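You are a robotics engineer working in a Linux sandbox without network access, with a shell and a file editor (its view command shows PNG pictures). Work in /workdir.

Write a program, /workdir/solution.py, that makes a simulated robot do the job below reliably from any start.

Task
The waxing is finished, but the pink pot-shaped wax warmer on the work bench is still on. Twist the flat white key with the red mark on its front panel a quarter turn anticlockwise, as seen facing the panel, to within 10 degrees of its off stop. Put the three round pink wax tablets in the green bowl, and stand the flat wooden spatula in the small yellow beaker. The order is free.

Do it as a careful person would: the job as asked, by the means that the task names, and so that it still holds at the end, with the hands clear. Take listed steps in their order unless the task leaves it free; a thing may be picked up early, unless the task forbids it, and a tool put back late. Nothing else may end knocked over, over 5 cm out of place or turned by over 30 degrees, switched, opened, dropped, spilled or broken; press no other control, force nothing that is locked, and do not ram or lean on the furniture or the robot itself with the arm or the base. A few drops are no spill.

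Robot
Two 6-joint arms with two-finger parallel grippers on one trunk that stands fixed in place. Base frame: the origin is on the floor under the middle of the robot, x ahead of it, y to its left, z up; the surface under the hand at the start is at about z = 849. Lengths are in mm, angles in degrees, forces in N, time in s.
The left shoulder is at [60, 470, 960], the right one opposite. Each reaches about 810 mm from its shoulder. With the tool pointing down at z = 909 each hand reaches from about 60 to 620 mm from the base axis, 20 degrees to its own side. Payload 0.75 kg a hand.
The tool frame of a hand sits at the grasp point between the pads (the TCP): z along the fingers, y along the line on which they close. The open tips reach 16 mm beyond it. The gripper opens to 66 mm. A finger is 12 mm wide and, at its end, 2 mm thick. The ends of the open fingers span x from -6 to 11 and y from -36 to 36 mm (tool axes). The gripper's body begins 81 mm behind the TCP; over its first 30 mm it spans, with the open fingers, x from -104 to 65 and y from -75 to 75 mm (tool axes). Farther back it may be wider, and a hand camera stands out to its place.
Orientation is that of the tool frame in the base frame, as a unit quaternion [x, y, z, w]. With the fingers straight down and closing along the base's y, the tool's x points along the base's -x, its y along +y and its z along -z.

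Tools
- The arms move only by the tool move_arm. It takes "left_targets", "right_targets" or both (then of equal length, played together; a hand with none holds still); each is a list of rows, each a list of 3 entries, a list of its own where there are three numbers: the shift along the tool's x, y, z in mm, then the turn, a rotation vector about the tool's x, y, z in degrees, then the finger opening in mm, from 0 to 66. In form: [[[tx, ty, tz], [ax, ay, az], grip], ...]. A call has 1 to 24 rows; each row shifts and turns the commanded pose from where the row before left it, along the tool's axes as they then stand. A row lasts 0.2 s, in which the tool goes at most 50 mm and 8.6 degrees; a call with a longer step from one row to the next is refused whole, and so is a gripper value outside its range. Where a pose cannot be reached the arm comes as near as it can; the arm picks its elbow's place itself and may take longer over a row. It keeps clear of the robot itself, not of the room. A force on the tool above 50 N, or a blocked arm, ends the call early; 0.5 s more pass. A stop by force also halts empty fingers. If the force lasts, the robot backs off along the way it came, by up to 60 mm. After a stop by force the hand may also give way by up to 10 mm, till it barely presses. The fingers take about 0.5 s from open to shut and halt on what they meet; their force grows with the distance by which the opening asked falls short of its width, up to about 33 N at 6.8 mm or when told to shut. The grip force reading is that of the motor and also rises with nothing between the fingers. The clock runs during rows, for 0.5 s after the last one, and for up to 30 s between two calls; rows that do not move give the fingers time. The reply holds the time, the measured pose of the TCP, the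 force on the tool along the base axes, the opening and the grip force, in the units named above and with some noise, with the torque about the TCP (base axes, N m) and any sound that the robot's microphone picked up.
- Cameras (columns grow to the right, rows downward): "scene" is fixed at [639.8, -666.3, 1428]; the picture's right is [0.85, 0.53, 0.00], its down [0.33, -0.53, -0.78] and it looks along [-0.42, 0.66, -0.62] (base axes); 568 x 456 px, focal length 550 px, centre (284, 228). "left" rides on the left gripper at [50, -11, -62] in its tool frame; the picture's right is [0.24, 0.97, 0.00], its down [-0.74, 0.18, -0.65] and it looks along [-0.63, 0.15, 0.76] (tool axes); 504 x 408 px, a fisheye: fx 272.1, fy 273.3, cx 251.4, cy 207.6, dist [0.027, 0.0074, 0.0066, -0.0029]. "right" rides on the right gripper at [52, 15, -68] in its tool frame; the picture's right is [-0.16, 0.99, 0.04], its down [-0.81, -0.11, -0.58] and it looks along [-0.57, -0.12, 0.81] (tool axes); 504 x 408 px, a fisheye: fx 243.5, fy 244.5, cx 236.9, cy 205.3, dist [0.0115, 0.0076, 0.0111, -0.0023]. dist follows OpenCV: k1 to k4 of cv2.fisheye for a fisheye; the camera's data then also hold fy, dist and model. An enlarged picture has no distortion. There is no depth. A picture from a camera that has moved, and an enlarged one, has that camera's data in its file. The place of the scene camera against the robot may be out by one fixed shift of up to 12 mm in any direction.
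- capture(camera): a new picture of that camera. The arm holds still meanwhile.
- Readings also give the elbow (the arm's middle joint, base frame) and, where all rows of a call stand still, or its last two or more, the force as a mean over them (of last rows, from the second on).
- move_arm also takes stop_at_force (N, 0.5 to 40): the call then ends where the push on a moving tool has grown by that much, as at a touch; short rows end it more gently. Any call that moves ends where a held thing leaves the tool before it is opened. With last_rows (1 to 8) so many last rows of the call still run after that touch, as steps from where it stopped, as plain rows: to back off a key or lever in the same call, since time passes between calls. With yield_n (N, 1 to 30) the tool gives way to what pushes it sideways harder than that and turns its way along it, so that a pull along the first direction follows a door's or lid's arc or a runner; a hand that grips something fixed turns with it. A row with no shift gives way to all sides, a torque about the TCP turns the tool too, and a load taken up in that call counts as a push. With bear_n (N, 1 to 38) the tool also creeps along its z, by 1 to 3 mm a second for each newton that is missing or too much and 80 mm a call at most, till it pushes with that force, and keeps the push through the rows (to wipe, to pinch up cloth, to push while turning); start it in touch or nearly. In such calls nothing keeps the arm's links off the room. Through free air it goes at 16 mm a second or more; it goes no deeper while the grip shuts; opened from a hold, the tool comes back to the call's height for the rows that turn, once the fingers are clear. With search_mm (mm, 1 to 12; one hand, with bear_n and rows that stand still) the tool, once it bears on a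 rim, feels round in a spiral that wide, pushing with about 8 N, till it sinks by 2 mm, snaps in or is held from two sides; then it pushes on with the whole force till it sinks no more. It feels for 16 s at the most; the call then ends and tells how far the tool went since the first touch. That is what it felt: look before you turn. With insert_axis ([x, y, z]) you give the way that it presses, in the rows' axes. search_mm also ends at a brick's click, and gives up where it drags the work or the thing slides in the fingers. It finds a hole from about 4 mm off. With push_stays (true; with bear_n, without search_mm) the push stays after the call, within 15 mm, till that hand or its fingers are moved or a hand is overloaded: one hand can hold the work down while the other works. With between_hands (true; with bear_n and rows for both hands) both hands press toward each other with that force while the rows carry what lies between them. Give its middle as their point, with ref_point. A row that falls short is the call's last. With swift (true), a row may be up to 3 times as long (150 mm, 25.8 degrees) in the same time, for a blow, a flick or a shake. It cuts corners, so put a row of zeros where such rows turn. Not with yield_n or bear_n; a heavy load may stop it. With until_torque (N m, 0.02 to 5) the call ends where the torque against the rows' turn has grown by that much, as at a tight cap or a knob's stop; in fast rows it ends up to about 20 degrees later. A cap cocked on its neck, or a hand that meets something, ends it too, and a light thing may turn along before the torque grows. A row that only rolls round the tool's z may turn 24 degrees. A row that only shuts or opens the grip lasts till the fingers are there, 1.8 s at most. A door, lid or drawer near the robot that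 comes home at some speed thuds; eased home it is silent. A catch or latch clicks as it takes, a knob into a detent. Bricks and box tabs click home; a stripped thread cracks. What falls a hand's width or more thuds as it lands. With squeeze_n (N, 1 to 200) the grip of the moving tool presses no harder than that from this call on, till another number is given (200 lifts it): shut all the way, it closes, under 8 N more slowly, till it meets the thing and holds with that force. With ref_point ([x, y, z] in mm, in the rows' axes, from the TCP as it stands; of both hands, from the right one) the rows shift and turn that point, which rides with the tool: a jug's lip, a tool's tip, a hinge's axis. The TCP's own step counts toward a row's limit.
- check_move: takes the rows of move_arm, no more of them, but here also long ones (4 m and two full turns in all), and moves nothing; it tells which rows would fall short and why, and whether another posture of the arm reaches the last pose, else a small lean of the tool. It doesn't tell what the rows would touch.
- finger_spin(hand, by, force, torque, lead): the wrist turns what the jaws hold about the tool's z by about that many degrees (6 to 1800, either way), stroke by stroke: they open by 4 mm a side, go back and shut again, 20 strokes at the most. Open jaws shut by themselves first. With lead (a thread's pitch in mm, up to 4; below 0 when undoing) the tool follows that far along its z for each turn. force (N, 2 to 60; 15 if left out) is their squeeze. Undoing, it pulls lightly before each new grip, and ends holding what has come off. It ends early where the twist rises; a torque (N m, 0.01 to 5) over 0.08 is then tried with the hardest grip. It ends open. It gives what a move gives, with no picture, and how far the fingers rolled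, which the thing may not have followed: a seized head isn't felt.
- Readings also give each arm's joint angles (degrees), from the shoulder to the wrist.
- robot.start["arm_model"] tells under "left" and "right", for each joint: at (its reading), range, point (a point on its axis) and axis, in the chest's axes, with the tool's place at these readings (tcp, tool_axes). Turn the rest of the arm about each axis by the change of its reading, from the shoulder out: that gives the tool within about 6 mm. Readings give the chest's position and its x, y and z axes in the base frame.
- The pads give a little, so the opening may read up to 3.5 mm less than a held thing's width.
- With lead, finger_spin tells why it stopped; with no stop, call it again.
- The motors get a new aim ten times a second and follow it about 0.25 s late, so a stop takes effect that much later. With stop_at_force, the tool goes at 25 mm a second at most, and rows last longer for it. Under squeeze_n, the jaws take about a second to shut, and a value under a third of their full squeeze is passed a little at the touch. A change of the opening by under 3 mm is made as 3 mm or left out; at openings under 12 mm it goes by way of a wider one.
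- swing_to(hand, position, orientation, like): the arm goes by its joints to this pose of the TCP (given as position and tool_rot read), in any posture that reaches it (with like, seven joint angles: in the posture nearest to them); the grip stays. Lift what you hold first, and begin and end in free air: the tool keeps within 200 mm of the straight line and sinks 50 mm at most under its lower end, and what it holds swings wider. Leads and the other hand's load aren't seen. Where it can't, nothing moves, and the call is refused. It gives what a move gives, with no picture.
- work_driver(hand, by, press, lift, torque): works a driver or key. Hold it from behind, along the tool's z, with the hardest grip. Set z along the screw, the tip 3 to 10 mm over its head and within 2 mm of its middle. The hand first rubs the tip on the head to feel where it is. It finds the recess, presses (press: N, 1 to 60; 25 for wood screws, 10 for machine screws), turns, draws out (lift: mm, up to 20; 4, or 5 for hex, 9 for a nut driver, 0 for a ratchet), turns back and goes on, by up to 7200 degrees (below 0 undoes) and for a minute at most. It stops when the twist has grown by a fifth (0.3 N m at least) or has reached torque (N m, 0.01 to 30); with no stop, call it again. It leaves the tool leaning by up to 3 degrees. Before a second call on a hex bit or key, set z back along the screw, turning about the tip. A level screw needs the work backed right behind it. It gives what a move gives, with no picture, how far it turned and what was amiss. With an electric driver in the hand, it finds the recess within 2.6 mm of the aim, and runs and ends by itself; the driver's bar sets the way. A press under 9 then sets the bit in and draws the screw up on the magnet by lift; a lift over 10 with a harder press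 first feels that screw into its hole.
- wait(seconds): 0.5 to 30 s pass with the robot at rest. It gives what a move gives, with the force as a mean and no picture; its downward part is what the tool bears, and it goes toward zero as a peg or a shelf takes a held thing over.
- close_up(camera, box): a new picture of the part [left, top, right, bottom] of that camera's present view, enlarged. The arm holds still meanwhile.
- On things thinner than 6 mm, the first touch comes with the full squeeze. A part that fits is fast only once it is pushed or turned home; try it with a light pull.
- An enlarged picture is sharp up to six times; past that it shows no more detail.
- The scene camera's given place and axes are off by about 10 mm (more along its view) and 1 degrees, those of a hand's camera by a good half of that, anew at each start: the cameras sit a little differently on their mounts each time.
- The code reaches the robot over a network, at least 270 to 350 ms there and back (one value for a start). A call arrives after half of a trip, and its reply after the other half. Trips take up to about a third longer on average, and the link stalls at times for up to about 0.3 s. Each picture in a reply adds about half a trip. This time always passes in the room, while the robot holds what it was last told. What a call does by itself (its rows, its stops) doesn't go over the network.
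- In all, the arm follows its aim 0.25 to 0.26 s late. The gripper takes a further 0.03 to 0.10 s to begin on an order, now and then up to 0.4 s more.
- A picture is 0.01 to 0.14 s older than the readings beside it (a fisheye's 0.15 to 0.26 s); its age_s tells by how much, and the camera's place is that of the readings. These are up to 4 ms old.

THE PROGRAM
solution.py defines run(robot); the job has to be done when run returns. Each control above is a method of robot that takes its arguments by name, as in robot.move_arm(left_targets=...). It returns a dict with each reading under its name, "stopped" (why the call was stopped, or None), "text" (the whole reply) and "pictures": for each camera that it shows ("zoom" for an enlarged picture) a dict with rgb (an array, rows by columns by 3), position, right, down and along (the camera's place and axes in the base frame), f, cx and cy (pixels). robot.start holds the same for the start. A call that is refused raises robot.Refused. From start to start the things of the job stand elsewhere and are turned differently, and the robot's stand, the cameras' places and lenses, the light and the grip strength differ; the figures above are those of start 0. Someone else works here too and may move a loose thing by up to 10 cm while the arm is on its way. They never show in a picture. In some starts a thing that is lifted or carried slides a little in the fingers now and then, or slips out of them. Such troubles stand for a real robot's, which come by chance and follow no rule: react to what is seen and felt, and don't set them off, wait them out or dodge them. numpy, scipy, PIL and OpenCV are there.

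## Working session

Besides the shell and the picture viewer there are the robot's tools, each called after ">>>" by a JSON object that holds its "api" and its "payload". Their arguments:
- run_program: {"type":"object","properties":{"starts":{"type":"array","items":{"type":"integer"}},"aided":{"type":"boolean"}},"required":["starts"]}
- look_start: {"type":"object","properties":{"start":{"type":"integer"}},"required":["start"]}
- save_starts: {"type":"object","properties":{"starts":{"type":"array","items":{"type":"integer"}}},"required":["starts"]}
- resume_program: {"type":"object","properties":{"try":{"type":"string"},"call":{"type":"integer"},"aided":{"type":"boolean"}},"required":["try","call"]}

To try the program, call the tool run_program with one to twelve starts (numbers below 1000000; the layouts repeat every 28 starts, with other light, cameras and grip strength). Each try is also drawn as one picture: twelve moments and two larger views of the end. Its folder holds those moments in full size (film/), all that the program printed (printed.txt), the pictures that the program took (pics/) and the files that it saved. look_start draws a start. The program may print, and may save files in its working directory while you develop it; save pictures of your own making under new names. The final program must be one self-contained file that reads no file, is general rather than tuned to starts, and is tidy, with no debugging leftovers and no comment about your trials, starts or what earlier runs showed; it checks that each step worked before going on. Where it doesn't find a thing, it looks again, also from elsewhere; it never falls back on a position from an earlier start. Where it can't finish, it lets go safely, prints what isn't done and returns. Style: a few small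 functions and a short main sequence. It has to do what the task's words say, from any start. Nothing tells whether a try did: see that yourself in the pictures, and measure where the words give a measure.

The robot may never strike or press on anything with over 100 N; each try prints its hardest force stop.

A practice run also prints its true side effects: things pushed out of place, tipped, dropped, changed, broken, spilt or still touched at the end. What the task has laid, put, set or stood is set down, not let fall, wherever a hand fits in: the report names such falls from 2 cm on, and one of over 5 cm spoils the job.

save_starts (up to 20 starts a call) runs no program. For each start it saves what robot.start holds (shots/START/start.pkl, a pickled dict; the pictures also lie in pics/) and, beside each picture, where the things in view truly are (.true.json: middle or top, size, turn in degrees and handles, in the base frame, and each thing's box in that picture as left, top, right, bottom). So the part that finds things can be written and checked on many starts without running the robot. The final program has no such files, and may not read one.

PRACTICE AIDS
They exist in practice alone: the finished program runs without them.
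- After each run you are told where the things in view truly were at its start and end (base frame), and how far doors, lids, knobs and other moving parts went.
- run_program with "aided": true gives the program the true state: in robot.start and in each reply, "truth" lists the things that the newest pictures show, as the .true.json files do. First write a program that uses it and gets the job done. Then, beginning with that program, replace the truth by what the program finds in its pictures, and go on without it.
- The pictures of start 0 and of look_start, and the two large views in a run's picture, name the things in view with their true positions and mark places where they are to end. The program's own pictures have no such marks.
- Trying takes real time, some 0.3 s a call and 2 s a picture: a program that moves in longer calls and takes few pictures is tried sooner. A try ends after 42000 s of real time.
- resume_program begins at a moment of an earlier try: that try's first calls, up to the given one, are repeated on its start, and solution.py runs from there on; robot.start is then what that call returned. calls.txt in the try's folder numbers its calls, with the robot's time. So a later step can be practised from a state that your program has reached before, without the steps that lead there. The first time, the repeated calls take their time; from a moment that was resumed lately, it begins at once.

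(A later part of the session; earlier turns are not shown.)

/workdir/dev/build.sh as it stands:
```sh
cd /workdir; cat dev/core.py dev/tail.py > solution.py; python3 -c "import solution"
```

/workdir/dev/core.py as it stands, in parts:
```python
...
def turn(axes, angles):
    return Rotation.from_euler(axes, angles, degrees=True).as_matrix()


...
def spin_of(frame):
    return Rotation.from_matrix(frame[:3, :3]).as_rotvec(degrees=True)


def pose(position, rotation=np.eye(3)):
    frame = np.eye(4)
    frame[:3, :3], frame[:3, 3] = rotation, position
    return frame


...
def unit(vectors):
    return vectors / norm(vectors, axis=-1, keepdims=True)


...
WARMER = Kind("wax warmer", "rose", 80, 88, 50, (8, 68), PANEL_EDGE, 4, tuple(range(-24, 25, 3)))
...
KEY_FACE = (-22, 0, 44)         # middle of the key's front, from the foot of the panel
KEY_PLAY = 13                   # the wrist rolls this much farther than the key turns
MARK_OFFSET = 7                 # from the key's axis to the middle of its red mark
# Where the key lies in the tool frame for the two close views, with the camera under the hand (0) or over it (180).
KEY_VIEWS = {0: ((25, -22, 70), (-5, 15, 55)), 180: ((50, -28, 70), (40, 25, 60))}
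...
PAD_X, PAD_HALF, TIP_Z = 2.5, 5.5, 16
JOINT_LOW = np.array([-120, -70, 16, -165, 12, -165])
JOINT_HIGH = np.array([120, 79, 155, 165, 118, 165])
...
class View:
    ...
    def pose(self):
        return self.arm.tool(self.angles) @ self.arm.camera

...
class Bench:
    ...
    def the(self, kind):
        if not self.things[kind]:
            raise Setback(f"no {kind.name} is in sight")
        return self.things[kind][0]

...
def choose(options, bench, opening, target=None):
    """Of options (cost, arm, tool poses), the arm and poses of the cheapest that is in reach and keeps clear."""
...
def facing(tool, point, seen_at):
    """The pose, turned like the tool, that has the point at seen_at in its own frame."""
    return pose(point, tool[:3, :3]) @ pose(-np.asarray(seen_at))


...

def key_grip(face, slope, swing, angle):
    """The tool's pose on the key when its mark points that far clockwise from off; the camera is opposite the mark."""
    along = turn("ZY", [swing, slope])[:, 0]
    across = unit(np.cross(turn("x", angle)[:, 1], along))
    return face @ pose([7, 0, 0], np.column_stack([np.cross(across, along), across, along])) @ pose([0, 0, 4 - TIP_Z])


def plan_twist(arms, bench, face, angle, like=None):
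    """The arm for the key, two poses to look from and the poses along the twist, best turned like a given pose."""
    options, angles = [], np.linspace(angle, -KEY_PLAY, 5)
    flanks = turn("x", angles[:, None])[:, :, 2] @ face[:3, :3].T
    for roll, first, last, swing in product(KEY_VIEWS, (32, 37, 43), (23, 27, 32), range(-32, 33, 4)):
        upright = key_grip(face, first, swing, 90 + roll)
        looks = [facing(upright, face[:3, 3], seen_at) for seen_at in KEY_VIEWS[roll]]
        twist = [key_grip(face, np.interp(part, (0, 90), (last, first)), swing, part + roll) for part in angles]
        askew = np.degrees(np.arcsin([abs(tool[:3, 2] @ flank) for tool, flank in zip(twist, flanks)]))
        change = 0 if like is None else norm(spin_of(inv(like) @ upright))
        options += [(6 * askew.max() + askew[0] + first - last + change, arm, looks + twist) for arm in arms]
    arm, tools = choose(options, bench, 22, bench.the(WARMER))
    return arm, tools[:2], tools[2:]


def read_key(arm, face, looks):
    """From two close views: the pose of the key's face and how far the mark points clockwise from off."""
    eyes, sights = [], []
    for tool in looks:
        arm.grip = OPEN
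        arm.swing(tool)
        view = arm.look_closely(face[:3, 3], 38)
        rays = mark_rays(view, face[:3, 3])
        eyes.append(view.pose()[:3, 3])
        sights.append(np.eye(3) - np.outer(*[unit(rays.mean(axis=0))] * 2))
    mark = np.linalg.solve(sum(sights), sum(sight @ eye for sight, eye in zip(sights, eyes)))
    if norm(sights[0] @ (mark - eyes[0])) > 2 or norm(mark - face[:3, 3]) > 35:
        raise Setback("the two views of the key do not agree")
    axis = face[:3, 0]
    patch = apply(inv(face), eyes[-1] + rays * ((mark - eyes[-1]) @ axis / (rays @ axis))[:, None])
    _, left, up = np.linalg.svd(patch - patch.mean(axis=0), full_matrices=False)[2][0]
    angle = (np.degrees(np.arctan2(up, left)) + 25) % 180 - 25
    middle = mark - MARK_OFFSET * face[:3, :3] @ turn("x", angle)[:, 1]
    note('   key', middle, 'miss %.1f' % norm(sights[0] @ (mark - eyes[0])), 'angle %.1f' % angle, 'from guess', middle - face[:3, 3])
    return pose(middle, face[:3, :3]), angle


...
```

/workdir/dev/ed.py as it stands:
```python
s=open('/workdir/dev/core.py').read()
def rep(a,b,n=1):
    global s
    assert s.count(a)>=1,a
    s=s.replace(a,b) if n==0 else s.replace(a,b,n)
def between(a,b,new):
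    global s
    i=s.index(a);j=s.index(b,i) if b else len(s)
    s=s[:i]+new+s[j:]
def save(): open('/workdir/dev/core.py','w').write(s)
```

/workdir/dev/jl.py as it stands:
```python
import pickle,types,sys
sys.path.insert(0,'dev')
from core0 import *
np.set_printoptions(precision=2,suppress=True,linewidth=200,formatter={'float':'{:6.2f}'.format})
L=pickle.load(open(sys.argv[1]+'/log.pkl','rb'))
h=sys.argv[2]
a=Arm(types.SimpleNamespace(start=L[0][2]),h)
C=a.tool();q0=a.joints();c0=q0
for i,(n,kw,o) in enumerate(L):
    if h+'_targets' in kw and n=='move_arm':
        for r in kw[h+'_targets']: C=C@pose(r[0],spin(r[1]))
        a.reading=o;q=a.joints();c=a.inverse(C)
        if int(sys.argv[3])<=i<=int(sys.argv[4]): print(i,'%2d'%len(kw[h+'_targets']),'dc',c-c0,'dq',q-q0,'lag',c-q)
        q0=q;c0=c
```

View /workdir/view/k.png

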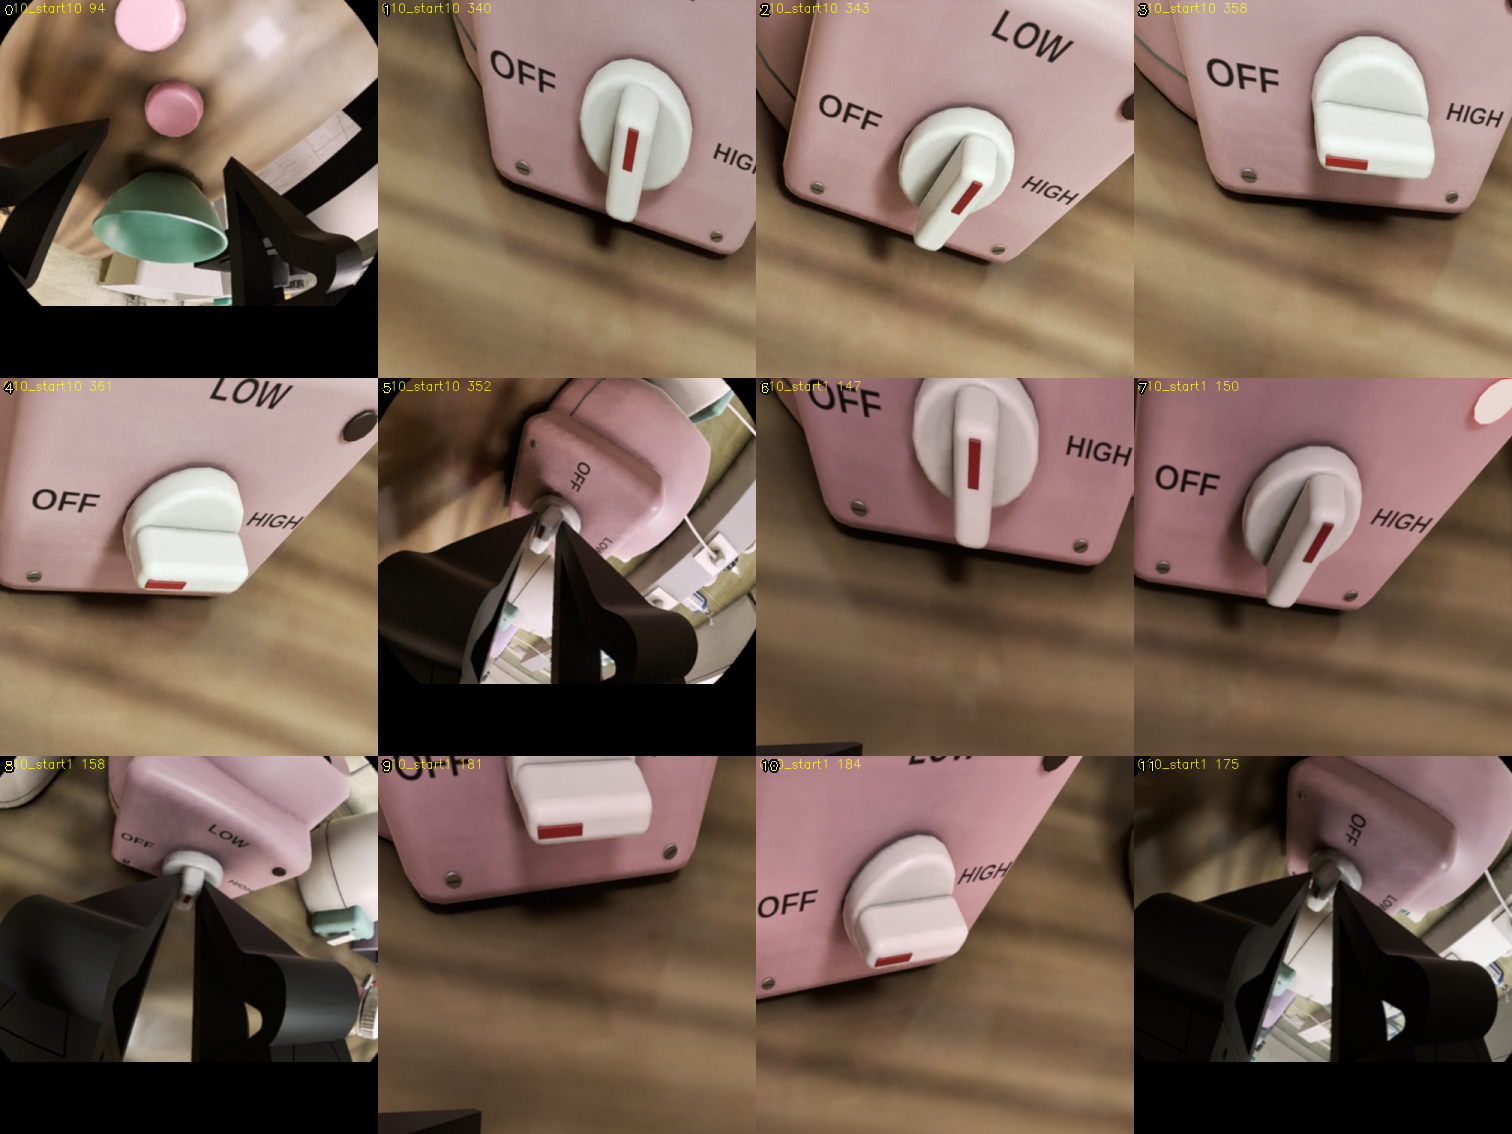

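```bash
cd /workdir && python3 dev/jl.py runs/010_start26 right 325 335; python3 dev/jl.py runs/010_start1 left 167 177;  python3 dev/jl.py runs/010_start10 left 344 354; python3 dev/jl.py runs/010_start13 right 181 191; grep "find wax warm" runs/010_start13/notes.txt; cat dev/t7.py
```

```text
325  4 dc [ -1.08   7.80 -11.54   4.10   2.31  -6.37] dq [ -1.20   5.27 -10.63   3.59   1.59  -5.66] lag [ -0.05   0.39  -0.80   0.24   0.31  -0.34]
326  2 dc [ -0.76   2.74  -3.37   0.75   0.28  -1.62] dq [ -0.60   2.98  -3.78   0.66   0.60  -1.52] lag [ -0.21   0.15  -0.39   0.33  -0.01  -0.44]
327  2 dc [ -0.82   1.44  -1.65   0.46  -0.62  -0.96] dq [ -0.92   1.28  -1.40   0.63  -0.16  -1.10] lag [ -0.11   0.31  -0.64   0.16  -0.47  -0.30]
328  2 dc [ -0.35   1.41  -1.86   0.14  -0.60  -0.55] dq [ -0.47   1.41  -1.94   0.22  -0.76  -0.81] lag [  0.01   0.31  -0.56   0.08  -0.31  -0.05]
329  2 dc [ -0.20   0.90  -1.08   0.14   0.06  -0.24] dq [ -0.14   0.97  -1.18   0.16   0.03  -0.31] lag [ -0.05   0.24  -0.46   0.06  -0.28   0.02]
330  4 dc [  0.00   0.00   0.00   0.00   0.00   0.00] dq [ -0.09   0.33  -0.69   0.53   0.13  -0.30] lag [  0.04  -0.10   0.23  -0.47  -0.41   0.32]
331 24 dc [  1.80  -1.50   7.91 -20.03  -2.34 -55.14] dq [  1.11  -0.40   7.70 -19.70  -2.46 -54.49] lag [  0.73  -1.19   0.44  -0.80  -0.29  -0.33]
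332  8 dc [  0.33   1.04   1.47  -4.96   0.17 -23.70] dq [  0.55   0.05   1.23  -5.47  -0.10 -22.47] lag [  0.51  -0.20   0.68  -0.29  -0.01  -1.56]
334  3 dc [ -0.00  -0.00   0.00   0.00   0.00   0.00] dq [  0.33   0.11  -0.10   0.17   0.18  -2.30] lag [  0.18  -0.31   0.78  -0.47  -0.20   0.74]
335  6 dc [  4.01  -0.01   0.01  -0.01   0.01   0.01] dq [  3.82  -0.06   0.22  -0.28  -0.06   0.27] lag [  0.37  -0.26   0.57  -0.20  -0.12   0.48]
167  6 dc [  4.71   2.65  -9.89  -7.12  -0.95  -6.49] dq [  0.16   9.51 -20.51  -4.01   5.94 -10.60] lag [ -1.25  -1.73  13.06  32.19  -7.40 -102.76]
168  3 dc [  1.12   3.30  -4.89  -1.64  -0.50   2.42] dq [  0.74   3.30  -3.36   0.11  -0.18   0.23] lag [ -0.86  -1.73  11.53  30.44  -7.72 -100.56]
169  2 dc [  0.84   1.34  -1.92  -0.02  -0.78   0.64] dq [  0.60   2.73  -4.35  -1.64   0.37   1.88] lag [ -0.62  -3.12  13.95  32.05  -8.87 -101.80]
170  2 dc [  0.33   1.09  -1.34  -0.34  -0.21   0.91] dq [  0.37   0.64  -0.48  -0.14   0.02   0.30] lag [ -0.67  -2.67  13.09  31.85  -9.09 -101.19]
171  2 dc [  0.38   1.03  -1.63  -0.15  -0.06   0.95] dq [  0.28   1.19  -2.09  -0.78  -0.22   1.86] lag [ -0.56  -2.83  13.55  32.48  -8.93 -102.09]
172  4 dc [ -0.00  -0.00   0.00   0.00   0.00  -0.00] dq [  0.04   0.03  -0.10   0.04  -0.28  -0.47] lag [ -0.60  -2.86  13.65  32.44  -8.65 -101.62]
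173 24 dc [ -3.81  10.23 -16.97   0.83  22.44 -79.67] dq [ -2.02  -1.86  13.55  36.28  -7.54 -114.24] lag [ -2.39   9.23 -16.87  -3.01  21.34 -67.04]
174  2 dc [ -0.09   1.39  -2.48  -0.62   0.62  -2.65] dq [ -0.03  -0.06   0.11   0.79   0.00  -5.20] lag [ -2.46  10.69 -19.46  -4.43  21.96 -64.49]
176  3 dc [  0.00   0.00   0.00   0.00   0.00   0.00] dq [ -0.03   0.04   0.21  -0.17   0.16  -1.64] lag [ -2.43  10.64 -19.67  -4.26  21.80 -62.85]
177  6 dc [ -2.42   4.06 -13.30  -0.65   3.20   9.20] dq [ -3.79  -0.05   0.61  -0.00   0.52  -0.08] lag [ -1.05  14.76 -33.58  -4.91  24.49 -53.57]
344  5 dc [ -0.01  11.55 -22.51 -12.92   9.21  14.89] dq [  0.07   9.06 -21.41 -12.53   9.01  14.45] lag [  0.27   0.59  -0.77  -0.15  -0.25   0.12]
345  2 dc [  0.40   3.43  -4.39  -0.98   0.42   1.43] dq [  0.31   3.34  -4.14  -0.82  -0.01   1.14] lag [  0.37   0.68  -1.03  -0.31   0.18   0.40]
346  2 dc [  0.45   2.13  -2.75  -0.77   0.62   1.16] dq [  0.59   2.10  -2.60  -0.85   0.08   1.25] lag [  0.23   0.71  -1.18  -0.23   0.72   0.32]
347  2 dc [  0.11   1.51  -2.02  -0.40   0.73   0.60] dq [ -0.00   1.77  -2.66  -0.72   1.57   0.85] lag [  0.35   0.45  -0.53   0.10  -0.12   0.06]
348  2 dc [  0.28   0.82  -0.76  -0.06  -0.66   0.27] dq [ -0.02   0.63  -1.00   0.38  -0.00  -0.14] lag [  0.65   0.65  -0.28  -0.35  -0.78   0.47]
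349  4 dc [ -0.00  -0.00   0.00   0.00  -0.00  -0.00] dq [  0.49   0.11  -0.04  -0.09  -0.81   0.16] lag [  0.16   0.54  -0.24  -0.26   0.03   0.31]
350 24 dc [ -1.78  -4.07  16.98  57.05 -11.73 -144.44] dq [ -1.86  -2.51  16.83  57.62 -12.34 -143.39] lag [  0.24  -1.02  -0.10  -0.83   0.65  -0.73]
351  5 dc [ -0.18   1.03   0.83   5.64   0.81 -19.69] dq [ -0.23  -0.02   0.58   4.21   0.88 -17.80] lag [  0.29   0.03   0.15   0.60   0.57  -2.62]
353  3 dc [ -0.00   0.00  -0.00  -0.00   0.00   0.00] dq [ -0.01  -0.01   0.02  -0.53  -0.05   0.67] lag [  0.30   0.04   0.13   1.13   0.62  -3.29]
354  6 dc [ -4.00   0.06  -0.31  -0.23   0.03   0.35] dq [ -3.82   0.04   0.01   1.32   0.73  -3.49] lag [  0.13   0.06  -0.19  -0.42  -0.08   0.55]
181  4 dc [ -1.10   6.48  -9.76   3.34   1.49  -5.16] dq [ -1.20   3.94  -8.95   3.20   1.15  -4.98] lag [ -0.18   0.44  -0.27  -0.32  -0.12   0.11]
182  2 dc [ -0.87   2.50  -2.56   0.05  -0.42  -0.69] dq [ -0.83   2.53  -2.39   0.13  -0.15  -0.40] lag [ -0.23   0.41  -0.43  -0.39  -0.39  -0.17]
183  2 dc [ -0.77   1.36  -1.57  -0.03  -0.84  -0.75] dq [ -0.85   1.31  -1.97   0.57  -0.63  -1.53] lag [ -0.15   0.46  -0.03  -0.99  -0.60   0.60]
184  2 dc [ -0.43   1.04  -0.63  -0.57  -0.59   0.43] dq [ -0.44   0.83  -0.44  -0.43  -1.09   0.22] lag [ -0.14   0.68  -0.22  -1.14  -0.11   0.81]
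185  2 dc [ -0.35   0.92  -0.93  -0.09   0.22  -0.08] dq [ -0.25   1.13  -0.97   0.02   0.13  -0.00] lag [ -0.23   0.47  -0.18  -1.24  -0.01   0.73]
186  4 dc [ -0.00  -0.00   0.00  -0.00  -0.00   0.00] dq [ -0.10   0.02   0.06  -0.70  -0.10   0.28] lag [ -0.13   0.45  -0.24  -0.54   0.08   0.45]
187 24 dc [  2.25   1.36   6.47 -22.28   1.35 -78.60] dq [  1.91   1.86   5.22 -21.55   1.29 -78.05] lag [  0.21  -0.06   1.00  -1.27   0.15  -0.10]
188  1 dc [  0.04   0.05   0.20  -0.66   0.07  -4.11] dq [  0.10   0.01   0.51  -1.21   0.06  -3.17] lag [  0.15  -0.02   0.70  -0.72   0.16  -1.04]
190  3 dc [  0.00   0.00   0.00   0.00   0.00   0.00] dq [  0.08  -0.01   0.01   0.18   0.07  -1.83] lag [  0.07  -0.00   0.68  -0.90   0.08   0.79]
191  6 dc [  4.01   0.03   0.01   0.01   0.01   0.01] dq [  3.94  -0.04   0.10  -0.31  -0.03   0.26] lag [  0.14   0.07   0.59  -0.58   0.12   0.54]
[52]    find wax warmer 0.73 [570.2 -61.5 849.4] -0.8
import sys;sys.path.insert(0,'dev')
from replay import *
import numpy as np
from scipy.optimize import least_squares
m=core(True);np.set_printoptions(precision=2)
def data(run,name):
    f=Fake(run);a=m.Arm(f,name);cmd=a.tool();C=[a.angles()];I=[];Q=[]
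    for i,(n,kw,o) in enumerate(f.L):
        if n!='move_arm' or name+'_targets' not in kw: continue
        if o['stopped'] or any('reach' in k for k in o) or 'squeeze_n' in kw: break
        for sh,tw,g in kw[name+'_targets']: cmd=cmd@m.pose(sh,m.spin(tw));C.append(a.inverse(cmd))
        a.reading=o;I.append(len(C)-1);Q.append(a.angles())
    C=np.array(C);G=[]
    for q in C:
        T=a.forward(q);u=m.turn('z',q[0])[:,0];s1,s2,s3=np.sin(np.radians(q[1])),np.sin(np.radians(q[1]+q[2])),T[:3,2]@u
        F=m.turn('ZY',[q[0],q[1]+q[2]]);t=np.cross(T[:3,2],[0,0,-1])
        G.append([0,.65*s1+.28*s2+.07*s3,.8*s2+.2*s3,t@F[:,2],t@(F@m.turn('z',q[3]))[:,1],0])
    return C,np.array(G),np.array(I),np.array(Q)
for run in sys.argv[1:]:
  for name in('left','right'):
    C,G,I,Q=data(run,name);out=[]
    ok=(Q[:,2]>20)&(Q[:,4]>20)
    for j in range(6):
        def r(p):
            h=abs(p[0]+p[1]*abs(G[:,j]));c=C[:,j]+p[2]+p[3]*G[:,j];x=C[0,j];X=[]
            for cc,hh in zip(c,h): x=min(max(x,cc-hh),cc+hh);X.append(x)
            return np.r_[(np.array(X)[I]-Q[:,j])[ok],.1*p]
        s=least_squares(r,np.array([.3,.3,0,0]),loss='soft_l1',f_scale=.15,diff_step=1e-3);out.append('%.2f+%.2fg sag%.1f (%.2f)'%(*s.x[[0,1,3]],s.fun.std()))
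    print(run[-7:],name[0],len(I),' | '.join(out))
```

```bash
cd /workdir/dev && cat > e4.py <<'EOF'
from ed import *
between('def key_grip','def read_key','''def key_grip(face, slope, swing, angle):
    """The tool's pose on the key when its mark points that far clockwise from off."""
    along = turn("ZY", [swing, slope])[:, 0]
    across = unit(np.cross(turn("x", angle)[:, 1], along))
    return face @ pose(KEY_PIVOT, np.column_stack([np.cross(across, along), across, along])) @ pose([0, 0, 4 - TIP_Z])


def plan_twist(arms, bench, face, angle, like=None):
    """The arm for the key, two poses to look from and the poses along the twist, best turned like a given pose."""
    options, angles = [], np.linspace(angle, -KEY_PLAY, 5)
    flanks = turn("x", angles[:, None])[:, :, 2] @ face[:3, :3].T
    for slope, swing in product(range(25, 44, 2), range(-32, 33, 4)):
        upright = key_grip(face, slope, swing, 90)
        looks = [facing(upright, face[:3, 3], seen_at) for seen_at in ((25, -22, 70), (-5, 15, 55))]
        twist = [key_grip(face, slope, swing, part) for part in angles]
        askew = np.degrees(np.arcsin(abs(flanks @ upright[:3, 2])))
        change = 0 if like is None else norm(spin_of(inv(like) @ upright))
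        options += [(10 * askew.max() + 2 * askew[0] + change, arm, looks + twist) for arm in arms]
    arm, tools = choose(options, bench, 22, bench.the(WARMER))
    return arm, tools[:2], tools[2:]


''')
between('# Where the key lies','RETRIES','''KEY_PIVOT = (7, 0, -1.5)        # the hand rolls about this point, a little low so as not to lift the warmer
''')
rep('KEY_PLAY = 13 ','KEY_PLAY = 11 ')
rep('JOINT_LOW = np.array([-120, -70, 16, -165, 12, -165])','JOINT_LOW = np.array([-120, -70, 16, -165, 12, -170])')
save()
EOF
python3 e4.py && sh build.sh && cd .. && time python3 dev/t4.py | cut -c1-130
```

```text
0 key[550. -26.] yaw 2 r326 s20g9 slope 29 swing 0[ 54.  59.  55. -72.  47.  97.][ 54.  59.  55. -72.  47.  -3.]
1 key[607.  57.] yaw 5 l411 s0g34 slope 39 swing 4[-48.  72.  24.  48.  62. -73.][ -48.   72.   24.   48.   62. -170.]
2 key[610.  60.] yaw 5 r395 s1g9 slope 27 swing 16[ 50.  78.  17. -48.  35.  57.][ 50.  78.  17. -48.  35. -36.]
3 key[580. -29.] yaw -5 r328 s11g10 slope 29 swing 0[ 53.  68.  37. -65.  56.  89.][ 53.  68.  37. -65.  56. -10.]
4 none
5 key[601. -71.] yaw 5 r318 s22g10 slope 29 swing -0[ 47.  57.  58. -75.  37.  94.][ 47.  57.  58. -75.  37.  -5.]
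6 key[521.  37.] yaw 1 r344 s10g11 slope 31 swing 0[ 60.  69.  33. -61.  58.  84.][ 60.  69.  33. -61.  58. -15.]
7 key[563. -19.] yaw -4 r308 s12g10 slope 27 swing 0[ 55.  67.  42. -70.  55.  95.][ 55.  67.  42. -70.  55.  -5.]
8 key[566.  -5.] yaw -3 r325 s9g11 slope 29 swing -0[ 55.  70.  35. -64.  56.  88.][ 55.  70.  35. -64.  56. -11.]
9 key[532.  41.] yaw 2 r351 s7g10 slope 31 swing -0[ 59.  72.  28. -59.  57.  82.][ 59.  72.  28. -59.  57. -18.]
10 key[645. 100.] yaw -6 l363 s0g22 slope 35 swing 0[-40.  60.  50.  55.  33. -71.][ -40.   60.   50.   55.   33. -170.]
11 key[571. -16.] yaw 4 r338 s14g5 slope 25 swing -4[ 54.  65.  46. -75.  49.  97.][ 54.  65.  46. -75.  49.  -5.]
12 key[591.  -7.] yaw 6 r325 s13g10 slope 29 swing 0[ 51.  66.  41. -65.  43.  84.][ 51.  66.  41. -65.  43. -16.]
13 none
14 key[548.  50.] yaw 2 r324 s1g9 slope 27 swing 0[ 59.  78.  17. -61.  58.  79.][ 59.  78.  17. -61.  58. -21.]
15 key[516. -31.] yaw 1 r315 s24g11 slope 29 swing -0[ 57.  55.  63. -74.  49. 102.][ 57.  55.  63. -74.  49.   3.]
16 key[590.  11.] yaw 6 r347 s8g11 slope 31 swing 0[ 52.  71.  30. -58.  47.  75.][ 52.  71.  30. -58.  47. -24.]
17 none
18 key[574. -43.] yaw -6 r342 s14g11 slope 31 swing -0[ 53.  65.  44. -65.  54.  92.][ 53.  65.  44. -65.  54.  -8.]
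19 key[551. -22.] yaw 0 r321 s18g10 slope 29 swing 0[ 55.  61.  50. -69.  51.  94.][ 55.  61.  50. -69.  51.  -6.]
20 key[585.  10.] yaw -3 r377 s3g12 slope 33 swing 4[ 53.  76.  21. -54.  56.  74.][ 53.  76.  21. -54.  56. -23.]
21 key[596.  43.] yaw 5 r362 s3g11 slope 29 swing 8[ 52.  76.  21. -54.  43.  67.][ 52.  76.  21. -54.  43. -29.]
22 key[545.   3.] yaw -1 r319 s12g12 slope 29 swing 0[ 57.  67.  41. -67.  54.  92.][ 57.  67.  41. -67.  54.  -8.]
23 none
24 none
25 key[557. -62.] yaw -2 r326 s23g9 slope 29 swing -0[ 53.  56.  59. -72.  49.  99.][ 53.  56.  59. -72.  49.  -0.]
26 key[608. -66.] yaw -6 r311 s13g9 slope 27 swing 0[ 49.  66.  44. -71.  51.  94.][ 49.  66.  44. -71.  51.  -5.]
27 key[599.  51.] yaw -4 l400 s2g30 slope 39 swing -0[-47.  62.  43.  49.  45. -70.][ -47.   62.   43.   49.   45. -168.]
real	0m4.163s
user	0m4.005s
sys	0m0.356s
```

```bash
cd /workdir && grep "find bowl" runs/010_start10/notes.txt | awk '$4>0.4' | head -30; sed -n '/^\[247\]/,/switch_off/p' runs/010_start10/notes.txt | grep -v "find [bs]\|warmer" | tail -22 | cut -c1-140; sed -n '/^\[112\]/,/^\[162\]/p' runs/010_start26/notes.txt | grep -v "find [bs]" | cut -c1-150;  sed -n '/^\[235\]/,/^\[280\]/p' runs/010_start26/notes.txt | grep -v "find [bs]" | cut -c1-150
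```

```text
[52]    find bowl 0.83 [404.8 313.9 850.6] 0.0
[55]    find bowl 0.90 [406.1 311.9 850.6] 0.0
[86]    find bowl 0.87 [404.8 314.2 850.6] 0.0
[89]    find bowl 1.00 [405.7 314.  850.6] 0.0
[122]    find bowl 0.86 [404.9 314.2 850.6] 0.0
[125]    find bowl 1.00 [405.8 313.8 850.6] 0.0
[158]    find bowl 0.86 [404.8 314.2 850.6] 0.0
[161]    find bowl 0.71 [406.7 311.2 850.6] 0.0
[176]    find bowl 1.00 [404.9 313.7 850.6] 0.0
[189]    find bowl 1.00 [405.7 314.9 850.6] 0.0
[207]    find bowl 1.00 [404.5 314.2 850.6] 0.0
[220]    find bowl 1.00 [405.6 314.8 850.6] 0.0
[247]    find bowl 0.83 [404.8 313.6 850.6] 0.0
[273]    find bowl 0.83 [404.7 313.7 850.6] 0.0
[299]    find bowl 0.83 [404.8 313.4 850.6] 0.0
[325]    find bowl 0.83 [404.6 313.5 850.6] 0.0
[329]    find bowl 0.54 [407.2 312.6 850.6] 0.0
[333]    find bowl 0.42 [406.2 305.9 850.6] 0.0
[299] stow_tablets
[299]    choose X
[299]    choose X
[299] PRINT Setback: there is no way to get the hand there
[299] draw_back
[299] look_round
[325]    find wax tablet 0.91 [444.5 224.8 850.6] 0.0
[325]    find wax tablet 0.64 [408.7 311.9 850.6] 0.0
[325]    find wax tablet 0.56 [ 542.2 -472.7  850.6] 0.0
[325]    find wax tablet 0.50 [ 537.  -522.1  850.6] 0.0
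[325]    find wax tablet 0.36 [688.8 123.  850.6] 0.0
[325] stow_tablets
[325]    choose 27 left slack 25 gap 19 [ -35.2   41.2   73.3    7.2   71.9 -138.9] [ -3.   13.6 -99. ]
[325]    choose 27 left slack 25 gap 19 [ -35.2   41.2   73.3    7.2   71.9 -138.9] [ -3.   13.6 -99. ]
[329]    find wax tablet 0.99 [447.6 221.6 850.6] 0.0
[329]    choose 25 left slack 25 gap 22 [ -35.3   41.9   72.     7.2   72.5 -138.8] [ -3.   13.6 -99. ]
[331]    lower [35] [ 0.1 -0.4  5. ] [2.1, -2.7, 6.9]
[333]    find wax tablet 0.21 [446.3 221.8 850.6] 0.0
[333] PRINT Setback: the wax tablet is not where it was seen
[333] PRINT Not done: put the wax tablets in the bowl.
[333] draw_back
[334] switch_off
[112]   TRUE wax tablet (524.0, 204.0, 868.0) -177.0 5 None
[112]    filling bowl 1307 0
[112]    choose X
[113]    choose 13 right slack 17 gap 22 [ 36.4  62.4  35.3   5.5  74.6 -19.8] [  8.3  11.2 -99. ]
[116]    find wax tablet 1.00 [ 525.6 -103.1  845.1] 0.0
[116]    choose 13 right slack 17 gap 21 [ 36.2  62.1  35.9   5.5  74.4 -19.8] [  8.3  11.2 -99. ]
[118]    lower [35] [-1.2  2.1  0.4] [30.2, 22.7, 1.3]
[120]    find wax tablet 1.00 [ 526.3 -102.3  845.1] 0.0
[120]    choose 4 right slack 17 gap 21 [ 36.2  62.4  35.2   5.5  74.7 -19.8] [  8.3  11.2 -99. ]
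[124]    lower [20, 10, 4, 1] [0.8 0.4 6.9] [ 0.2 -0.2 -0.1] [-0.4 -1.   0.7] [-1.  -1.6 -0.8] [-7.6, -5.4, 5.2]
[125]    touch 6 -0.1 [-4.5, -5.7, 12.1]
[126]    width 37.7 14.6
[127]    lifted 37.4 14.4
[127]    choose 374 right slack 13 gap 22 [ 37.6  65.5  29.1   5.3  77.6 -18.3] [  8.3  11.2 -99. ]
[131]    lower [20, 6, 0] [-0.3 -0.4 -3. ] [-1.3 -0.6  4.1] [1.6 1.9 5.8] [3.4, 3.3, 5.4]
[136]    choose X
[136] PRINT Setback: there is no way to get the hand there
[136] draw_back
[136] look_round
[139]   TRUE wax tablet (530.0, -83.0, 852.0) -129.0 0 None
[162]    find wax warmer 0.70 [621.6 -72.  845.1] -5.3
[235]    choose X
[235] PRINT Setback: there is no way to get the hand there
[235] draw_back
[235] look_round
[261]    find wax warmer 0.70 [621.7 -71.9 845.1] -5.3
[261]    find wax tablet 0.81 [518.3 -37.5 845.1] 0.0
[261]    find wax tablet 0.53 [507.9 214.3 845.1] 0.0
[261]    find wax tablet 0.43 [ 627.7 -388.8  845.1] 0.0
[261]    find wax tablet 0.42 [ 546.3 -449.1  845.1] 0.0
[261]    find wax tablet 0.40 [ 544.1 -506.7  845.1] 0.0
[261] stow_tablets
[261]    choose X
[261]    choose 22 right slack 14 gap 40 [42.  65.  31.5  3.3 67.6 -3.7] [ 20.   18.9 -96.1]
[264]    find wax tablet 1.00 [519.1 -39.7 845.1] 0.0
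[264]    choose 22 right slack 14 gap 38 [41.8 64.6 32.1  3.3 67.3 -3.7] [ 20.1  18.9 -96.1]
[266]    lower [35] [0.7 3.2 2.5] [26.2, 23.1, 3.0]
[268]    find wax tablet 1.00 [519.6 -39.4 845.1] 0.0
[268]    choose 6 right slack 14 gap 37 [41.8 64.8 31.7  3.3 67.5 -3.7] [ 20.1  18.9 -96.1]
[272]    lower [20, 10, 4, 1] [-0.6 -0.3 -3.2] [1.7 0.  3.6] [-0.  -1.3  0.8] [ 0.7  0.1 -0. ] [18.0, 15.0, 12.2]
[273]    touch 6 -0.1 [14.1, 11.4, 16.0]
[274]    width 37.4 15.2
[275]    lifted 37.4 14.6
[275]    choose 353 right slack 9 gap 42 [42.8 68.  25.4  3.  70.6 -2.6] [ 20.1  18.9 -96.1]
[279]    lower [20, 6, 0] [-1.9 -0.4 -3.4] [ 0.8  2.5 11.4] [0.5 1.6 0. ] [19.9, 19.3, 13.5]
[284]    choose 43 left slack 1 gap 40 [-47.8  73.4  17.1   0.9  64.6  -3.1] [ 27.6 -29.9 -91.4]
[288]   TRUE wax tablet (523.0, -25.0, 852.0) -131.0 0 None
[288]    find wax tablet 0.99 [517.6 -21.6 845.1] 0.0
[288]    choose 38 left slack 6 gap 40 [-47.6  71.   21.9   0.9  62.3  -3.1] [ 27.7 -29.8 -91.4]
[290]    lower [35] [-1.1 -2.3  4.5] [3.1, -3.9, 6.3]
[292]    find wax tablet 0.99 [517.7 -22.1 845.1] 0.0
[292]    choose 15 left slack 5 gap 40 [-47.6  71.2  21.5   1.   62.5  -3.1] [ 27.7 -29.8 -91.4]
[296]    lower [20, 10, 4, 1] [ 1.  -2.1  7.4] [-1.   0.4 -8.8] [-0.3  0.7 -2.6] [ 0.6 -0.2  0.4] [25.6, -29.6, 1.7]
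[297]    touch 6 -0.1 [20.4, -21.9, 8.0]
[298]    width 37.2 15.3
[299]    lifted 37.2 15.2
[299]    choose 0 left slack 21 gap 40 [-30.3  30.   91.8   1.   33.3  -3.1] [ 35.3 -20.2 -91.4]
[302]   TRUE wax tablet (474.0, 164.0, 935.0) -113.0 25 None inhand [-4.   0.8  1.6] tilt 24
[307]    lower [70, 35, 15, 5, 0] [-0.3 -1.3  5.3] [ 2.3 -1.2  6.5] [-0.7  1.5 -0.7] [1.2 0.7 1.1] [1.4 0.2 2.8] [2.8, -0.4, 11.1]
[309]   TRUE wax tablet (509.0, 216.0, 859.0) -96.0 5 None inhand [-15.8   2.4  26.3] tilt 0
[309]   TRUE mask bowl (504.0, 217.0, 876.0) 160.0 5 None
[309]   TRUE wax tablet (491.0, 225.0, 875.0) -112.0 0 None inhand [-4.1  1.4  3.4] tilt 0
[309]    inside 7 0
[315]   TRUE wax tablet (495.0, 224.0, 856.0) -98.0 0 None
[315]   TRUE mask bowl (491.0, 224.0, 873.0) 158.0 0 None
[315]   TRUE wax tablet (509.0, 214.0, 868.0) -176.0 10 None
[315]   TRUE wax tablet (474.0, 235.0, 864.0) -114.0 35 None
[315]    filling bowl 1782 0
[315] switch_off
[315]    choose 167 right slack 16 gap 19 [ 48.5  63.4  50.9 -76.3  50.2  -2.5] [ 91.7  -8.5 -39.1]
[321]    mark 1.21 22.7
[324]    mark 1.11 22.5
[324]    key [606.2 -65.2 889.5] miss 0.0 angle 90.2 from guess [6.4 4.6 0.5]
[324]    choose 169 right slack 14 gap 19 [ 48.3  65.1  47.4 -74.8  50.4  -4.8] [ 91.7  -8.5 -39.1]
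[329]    near [ -2.2  -0.6 -36.3] [  0.3   1.2 -22.4] [  0.4  -2.9 -11.8] [-1.  -0.1 -4.4] [ 0.3  0.9 -0.2]
[330]    width 8.6 18.1
[332]   !! move_arm {'heard': 'click'}
[332]    roll [ 1.7 -6.5  3.6] [ 0.4 -0.   2.8] 12.7
[333]   TRUE wax warmer dial (630.0, -69.0, 895.0) None None -0.0
[333]   TRUE wax warmer (726.0, -64.0, 901.0) -87.0 2 None
[339]   TRUE wax warmer dial (629.0, -67.0, 889.0) None None 0.0
[339]   TRUE wax warmer (725.0, -65.0, 898.0) -89.0 0 None
[339]    mark 1.15 21.8
[342]    mark 1.06 22.7
[342]    key [613.5 -65.  888.6] miss 0.0 angle -1.2 from guess [ 7.3  0.2 -1. ]
[342] stand_spatula
[342]    choose 0 right slack 20 gap 65 [44.3 51.3 56.6  4.9 83.9  3.9] [-16.4 -12.7 -97.8]
[342]    choose 0 right slack 20 gap 65 [44.3 51.3 56.6  4.9 83.9  3.9] [-16.4 -12.7 -97.8]
[345]    choose 0 right slack 20 gap 64 [44.2 51.2 56.9  4.9 83.8  4. ] [-16.5 -12.7 -97.8]
[347]    lower [35] [2.7 2.5 4.2] [3.0, 4.4, 6.9]
[349]    choose 0 right slack 28 gap 64 [44.2 51.2 56.8  4.9 83.9  4. ] [-16.5 -12.7 -97.8]
[353]    lower [20, 10, 4, 1] [-0.1 -0.3 -2.5] [ 1.1  0.4 -0.5] [ 0.1 -0.5  0.3] [0.8 0.1 0.6] [4.7, 3.2, 6.7]
[354]    touch 6 -2.1 [10.1, 9.4, 14.9]
[355]    touch 9 -2.1 [12.6, 9.9, 17.4]
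[356]    width 16.9 26.2
[357]    lifted 16.9 26.1
[357]    choose 26 right slack 18 gap 33 [ 44.6  33.6  82.1 -58.6  81.4 111. ] [ 58.  -65.5 -48.5]
[361]   TRUE wooden spatula (399.0, -282.0, 1060.0) -48.0 2 None inhand [ 1.   1.7 -0.7] tilt 2
[361]   TRUE heated roller (648.0, -629.0, 904.0) -96.0 0 None
[364]   TRUE wooden spatula (483.0, -284.0, 1046.0) -49.0 73 None inhand [-0.7  1.4 -0.5] tilt 73
[367]    lower [0, -12, -45] [-0.1  0.1  1.8] [-0.2  0.4  0.7] [ 0.3  1.  -0.4] [1.0, 3.0, 5.9]
[371]    lower [25, 10, 3, 0] [ 0.7 -1.9  0.2] [ 0.2 -0.1  0.8] [ 0.4  0.4 -0.9] [-0.5  0.  -1.5] [-2.2, -1.7, 4.1]
[373]   TRUE wooden spatula (482.0, -282.0, 924.0) -48.0 73 None inhand [-1.9  1.5 -0.5] tilt 73
[373]    inside 10 0
[380]   TRUE wooden spatula (481.0, -281.0, 914.0) -50.0 58 None
[380]    filling beaker 699 294
[380] park
[381] cpu 54
```

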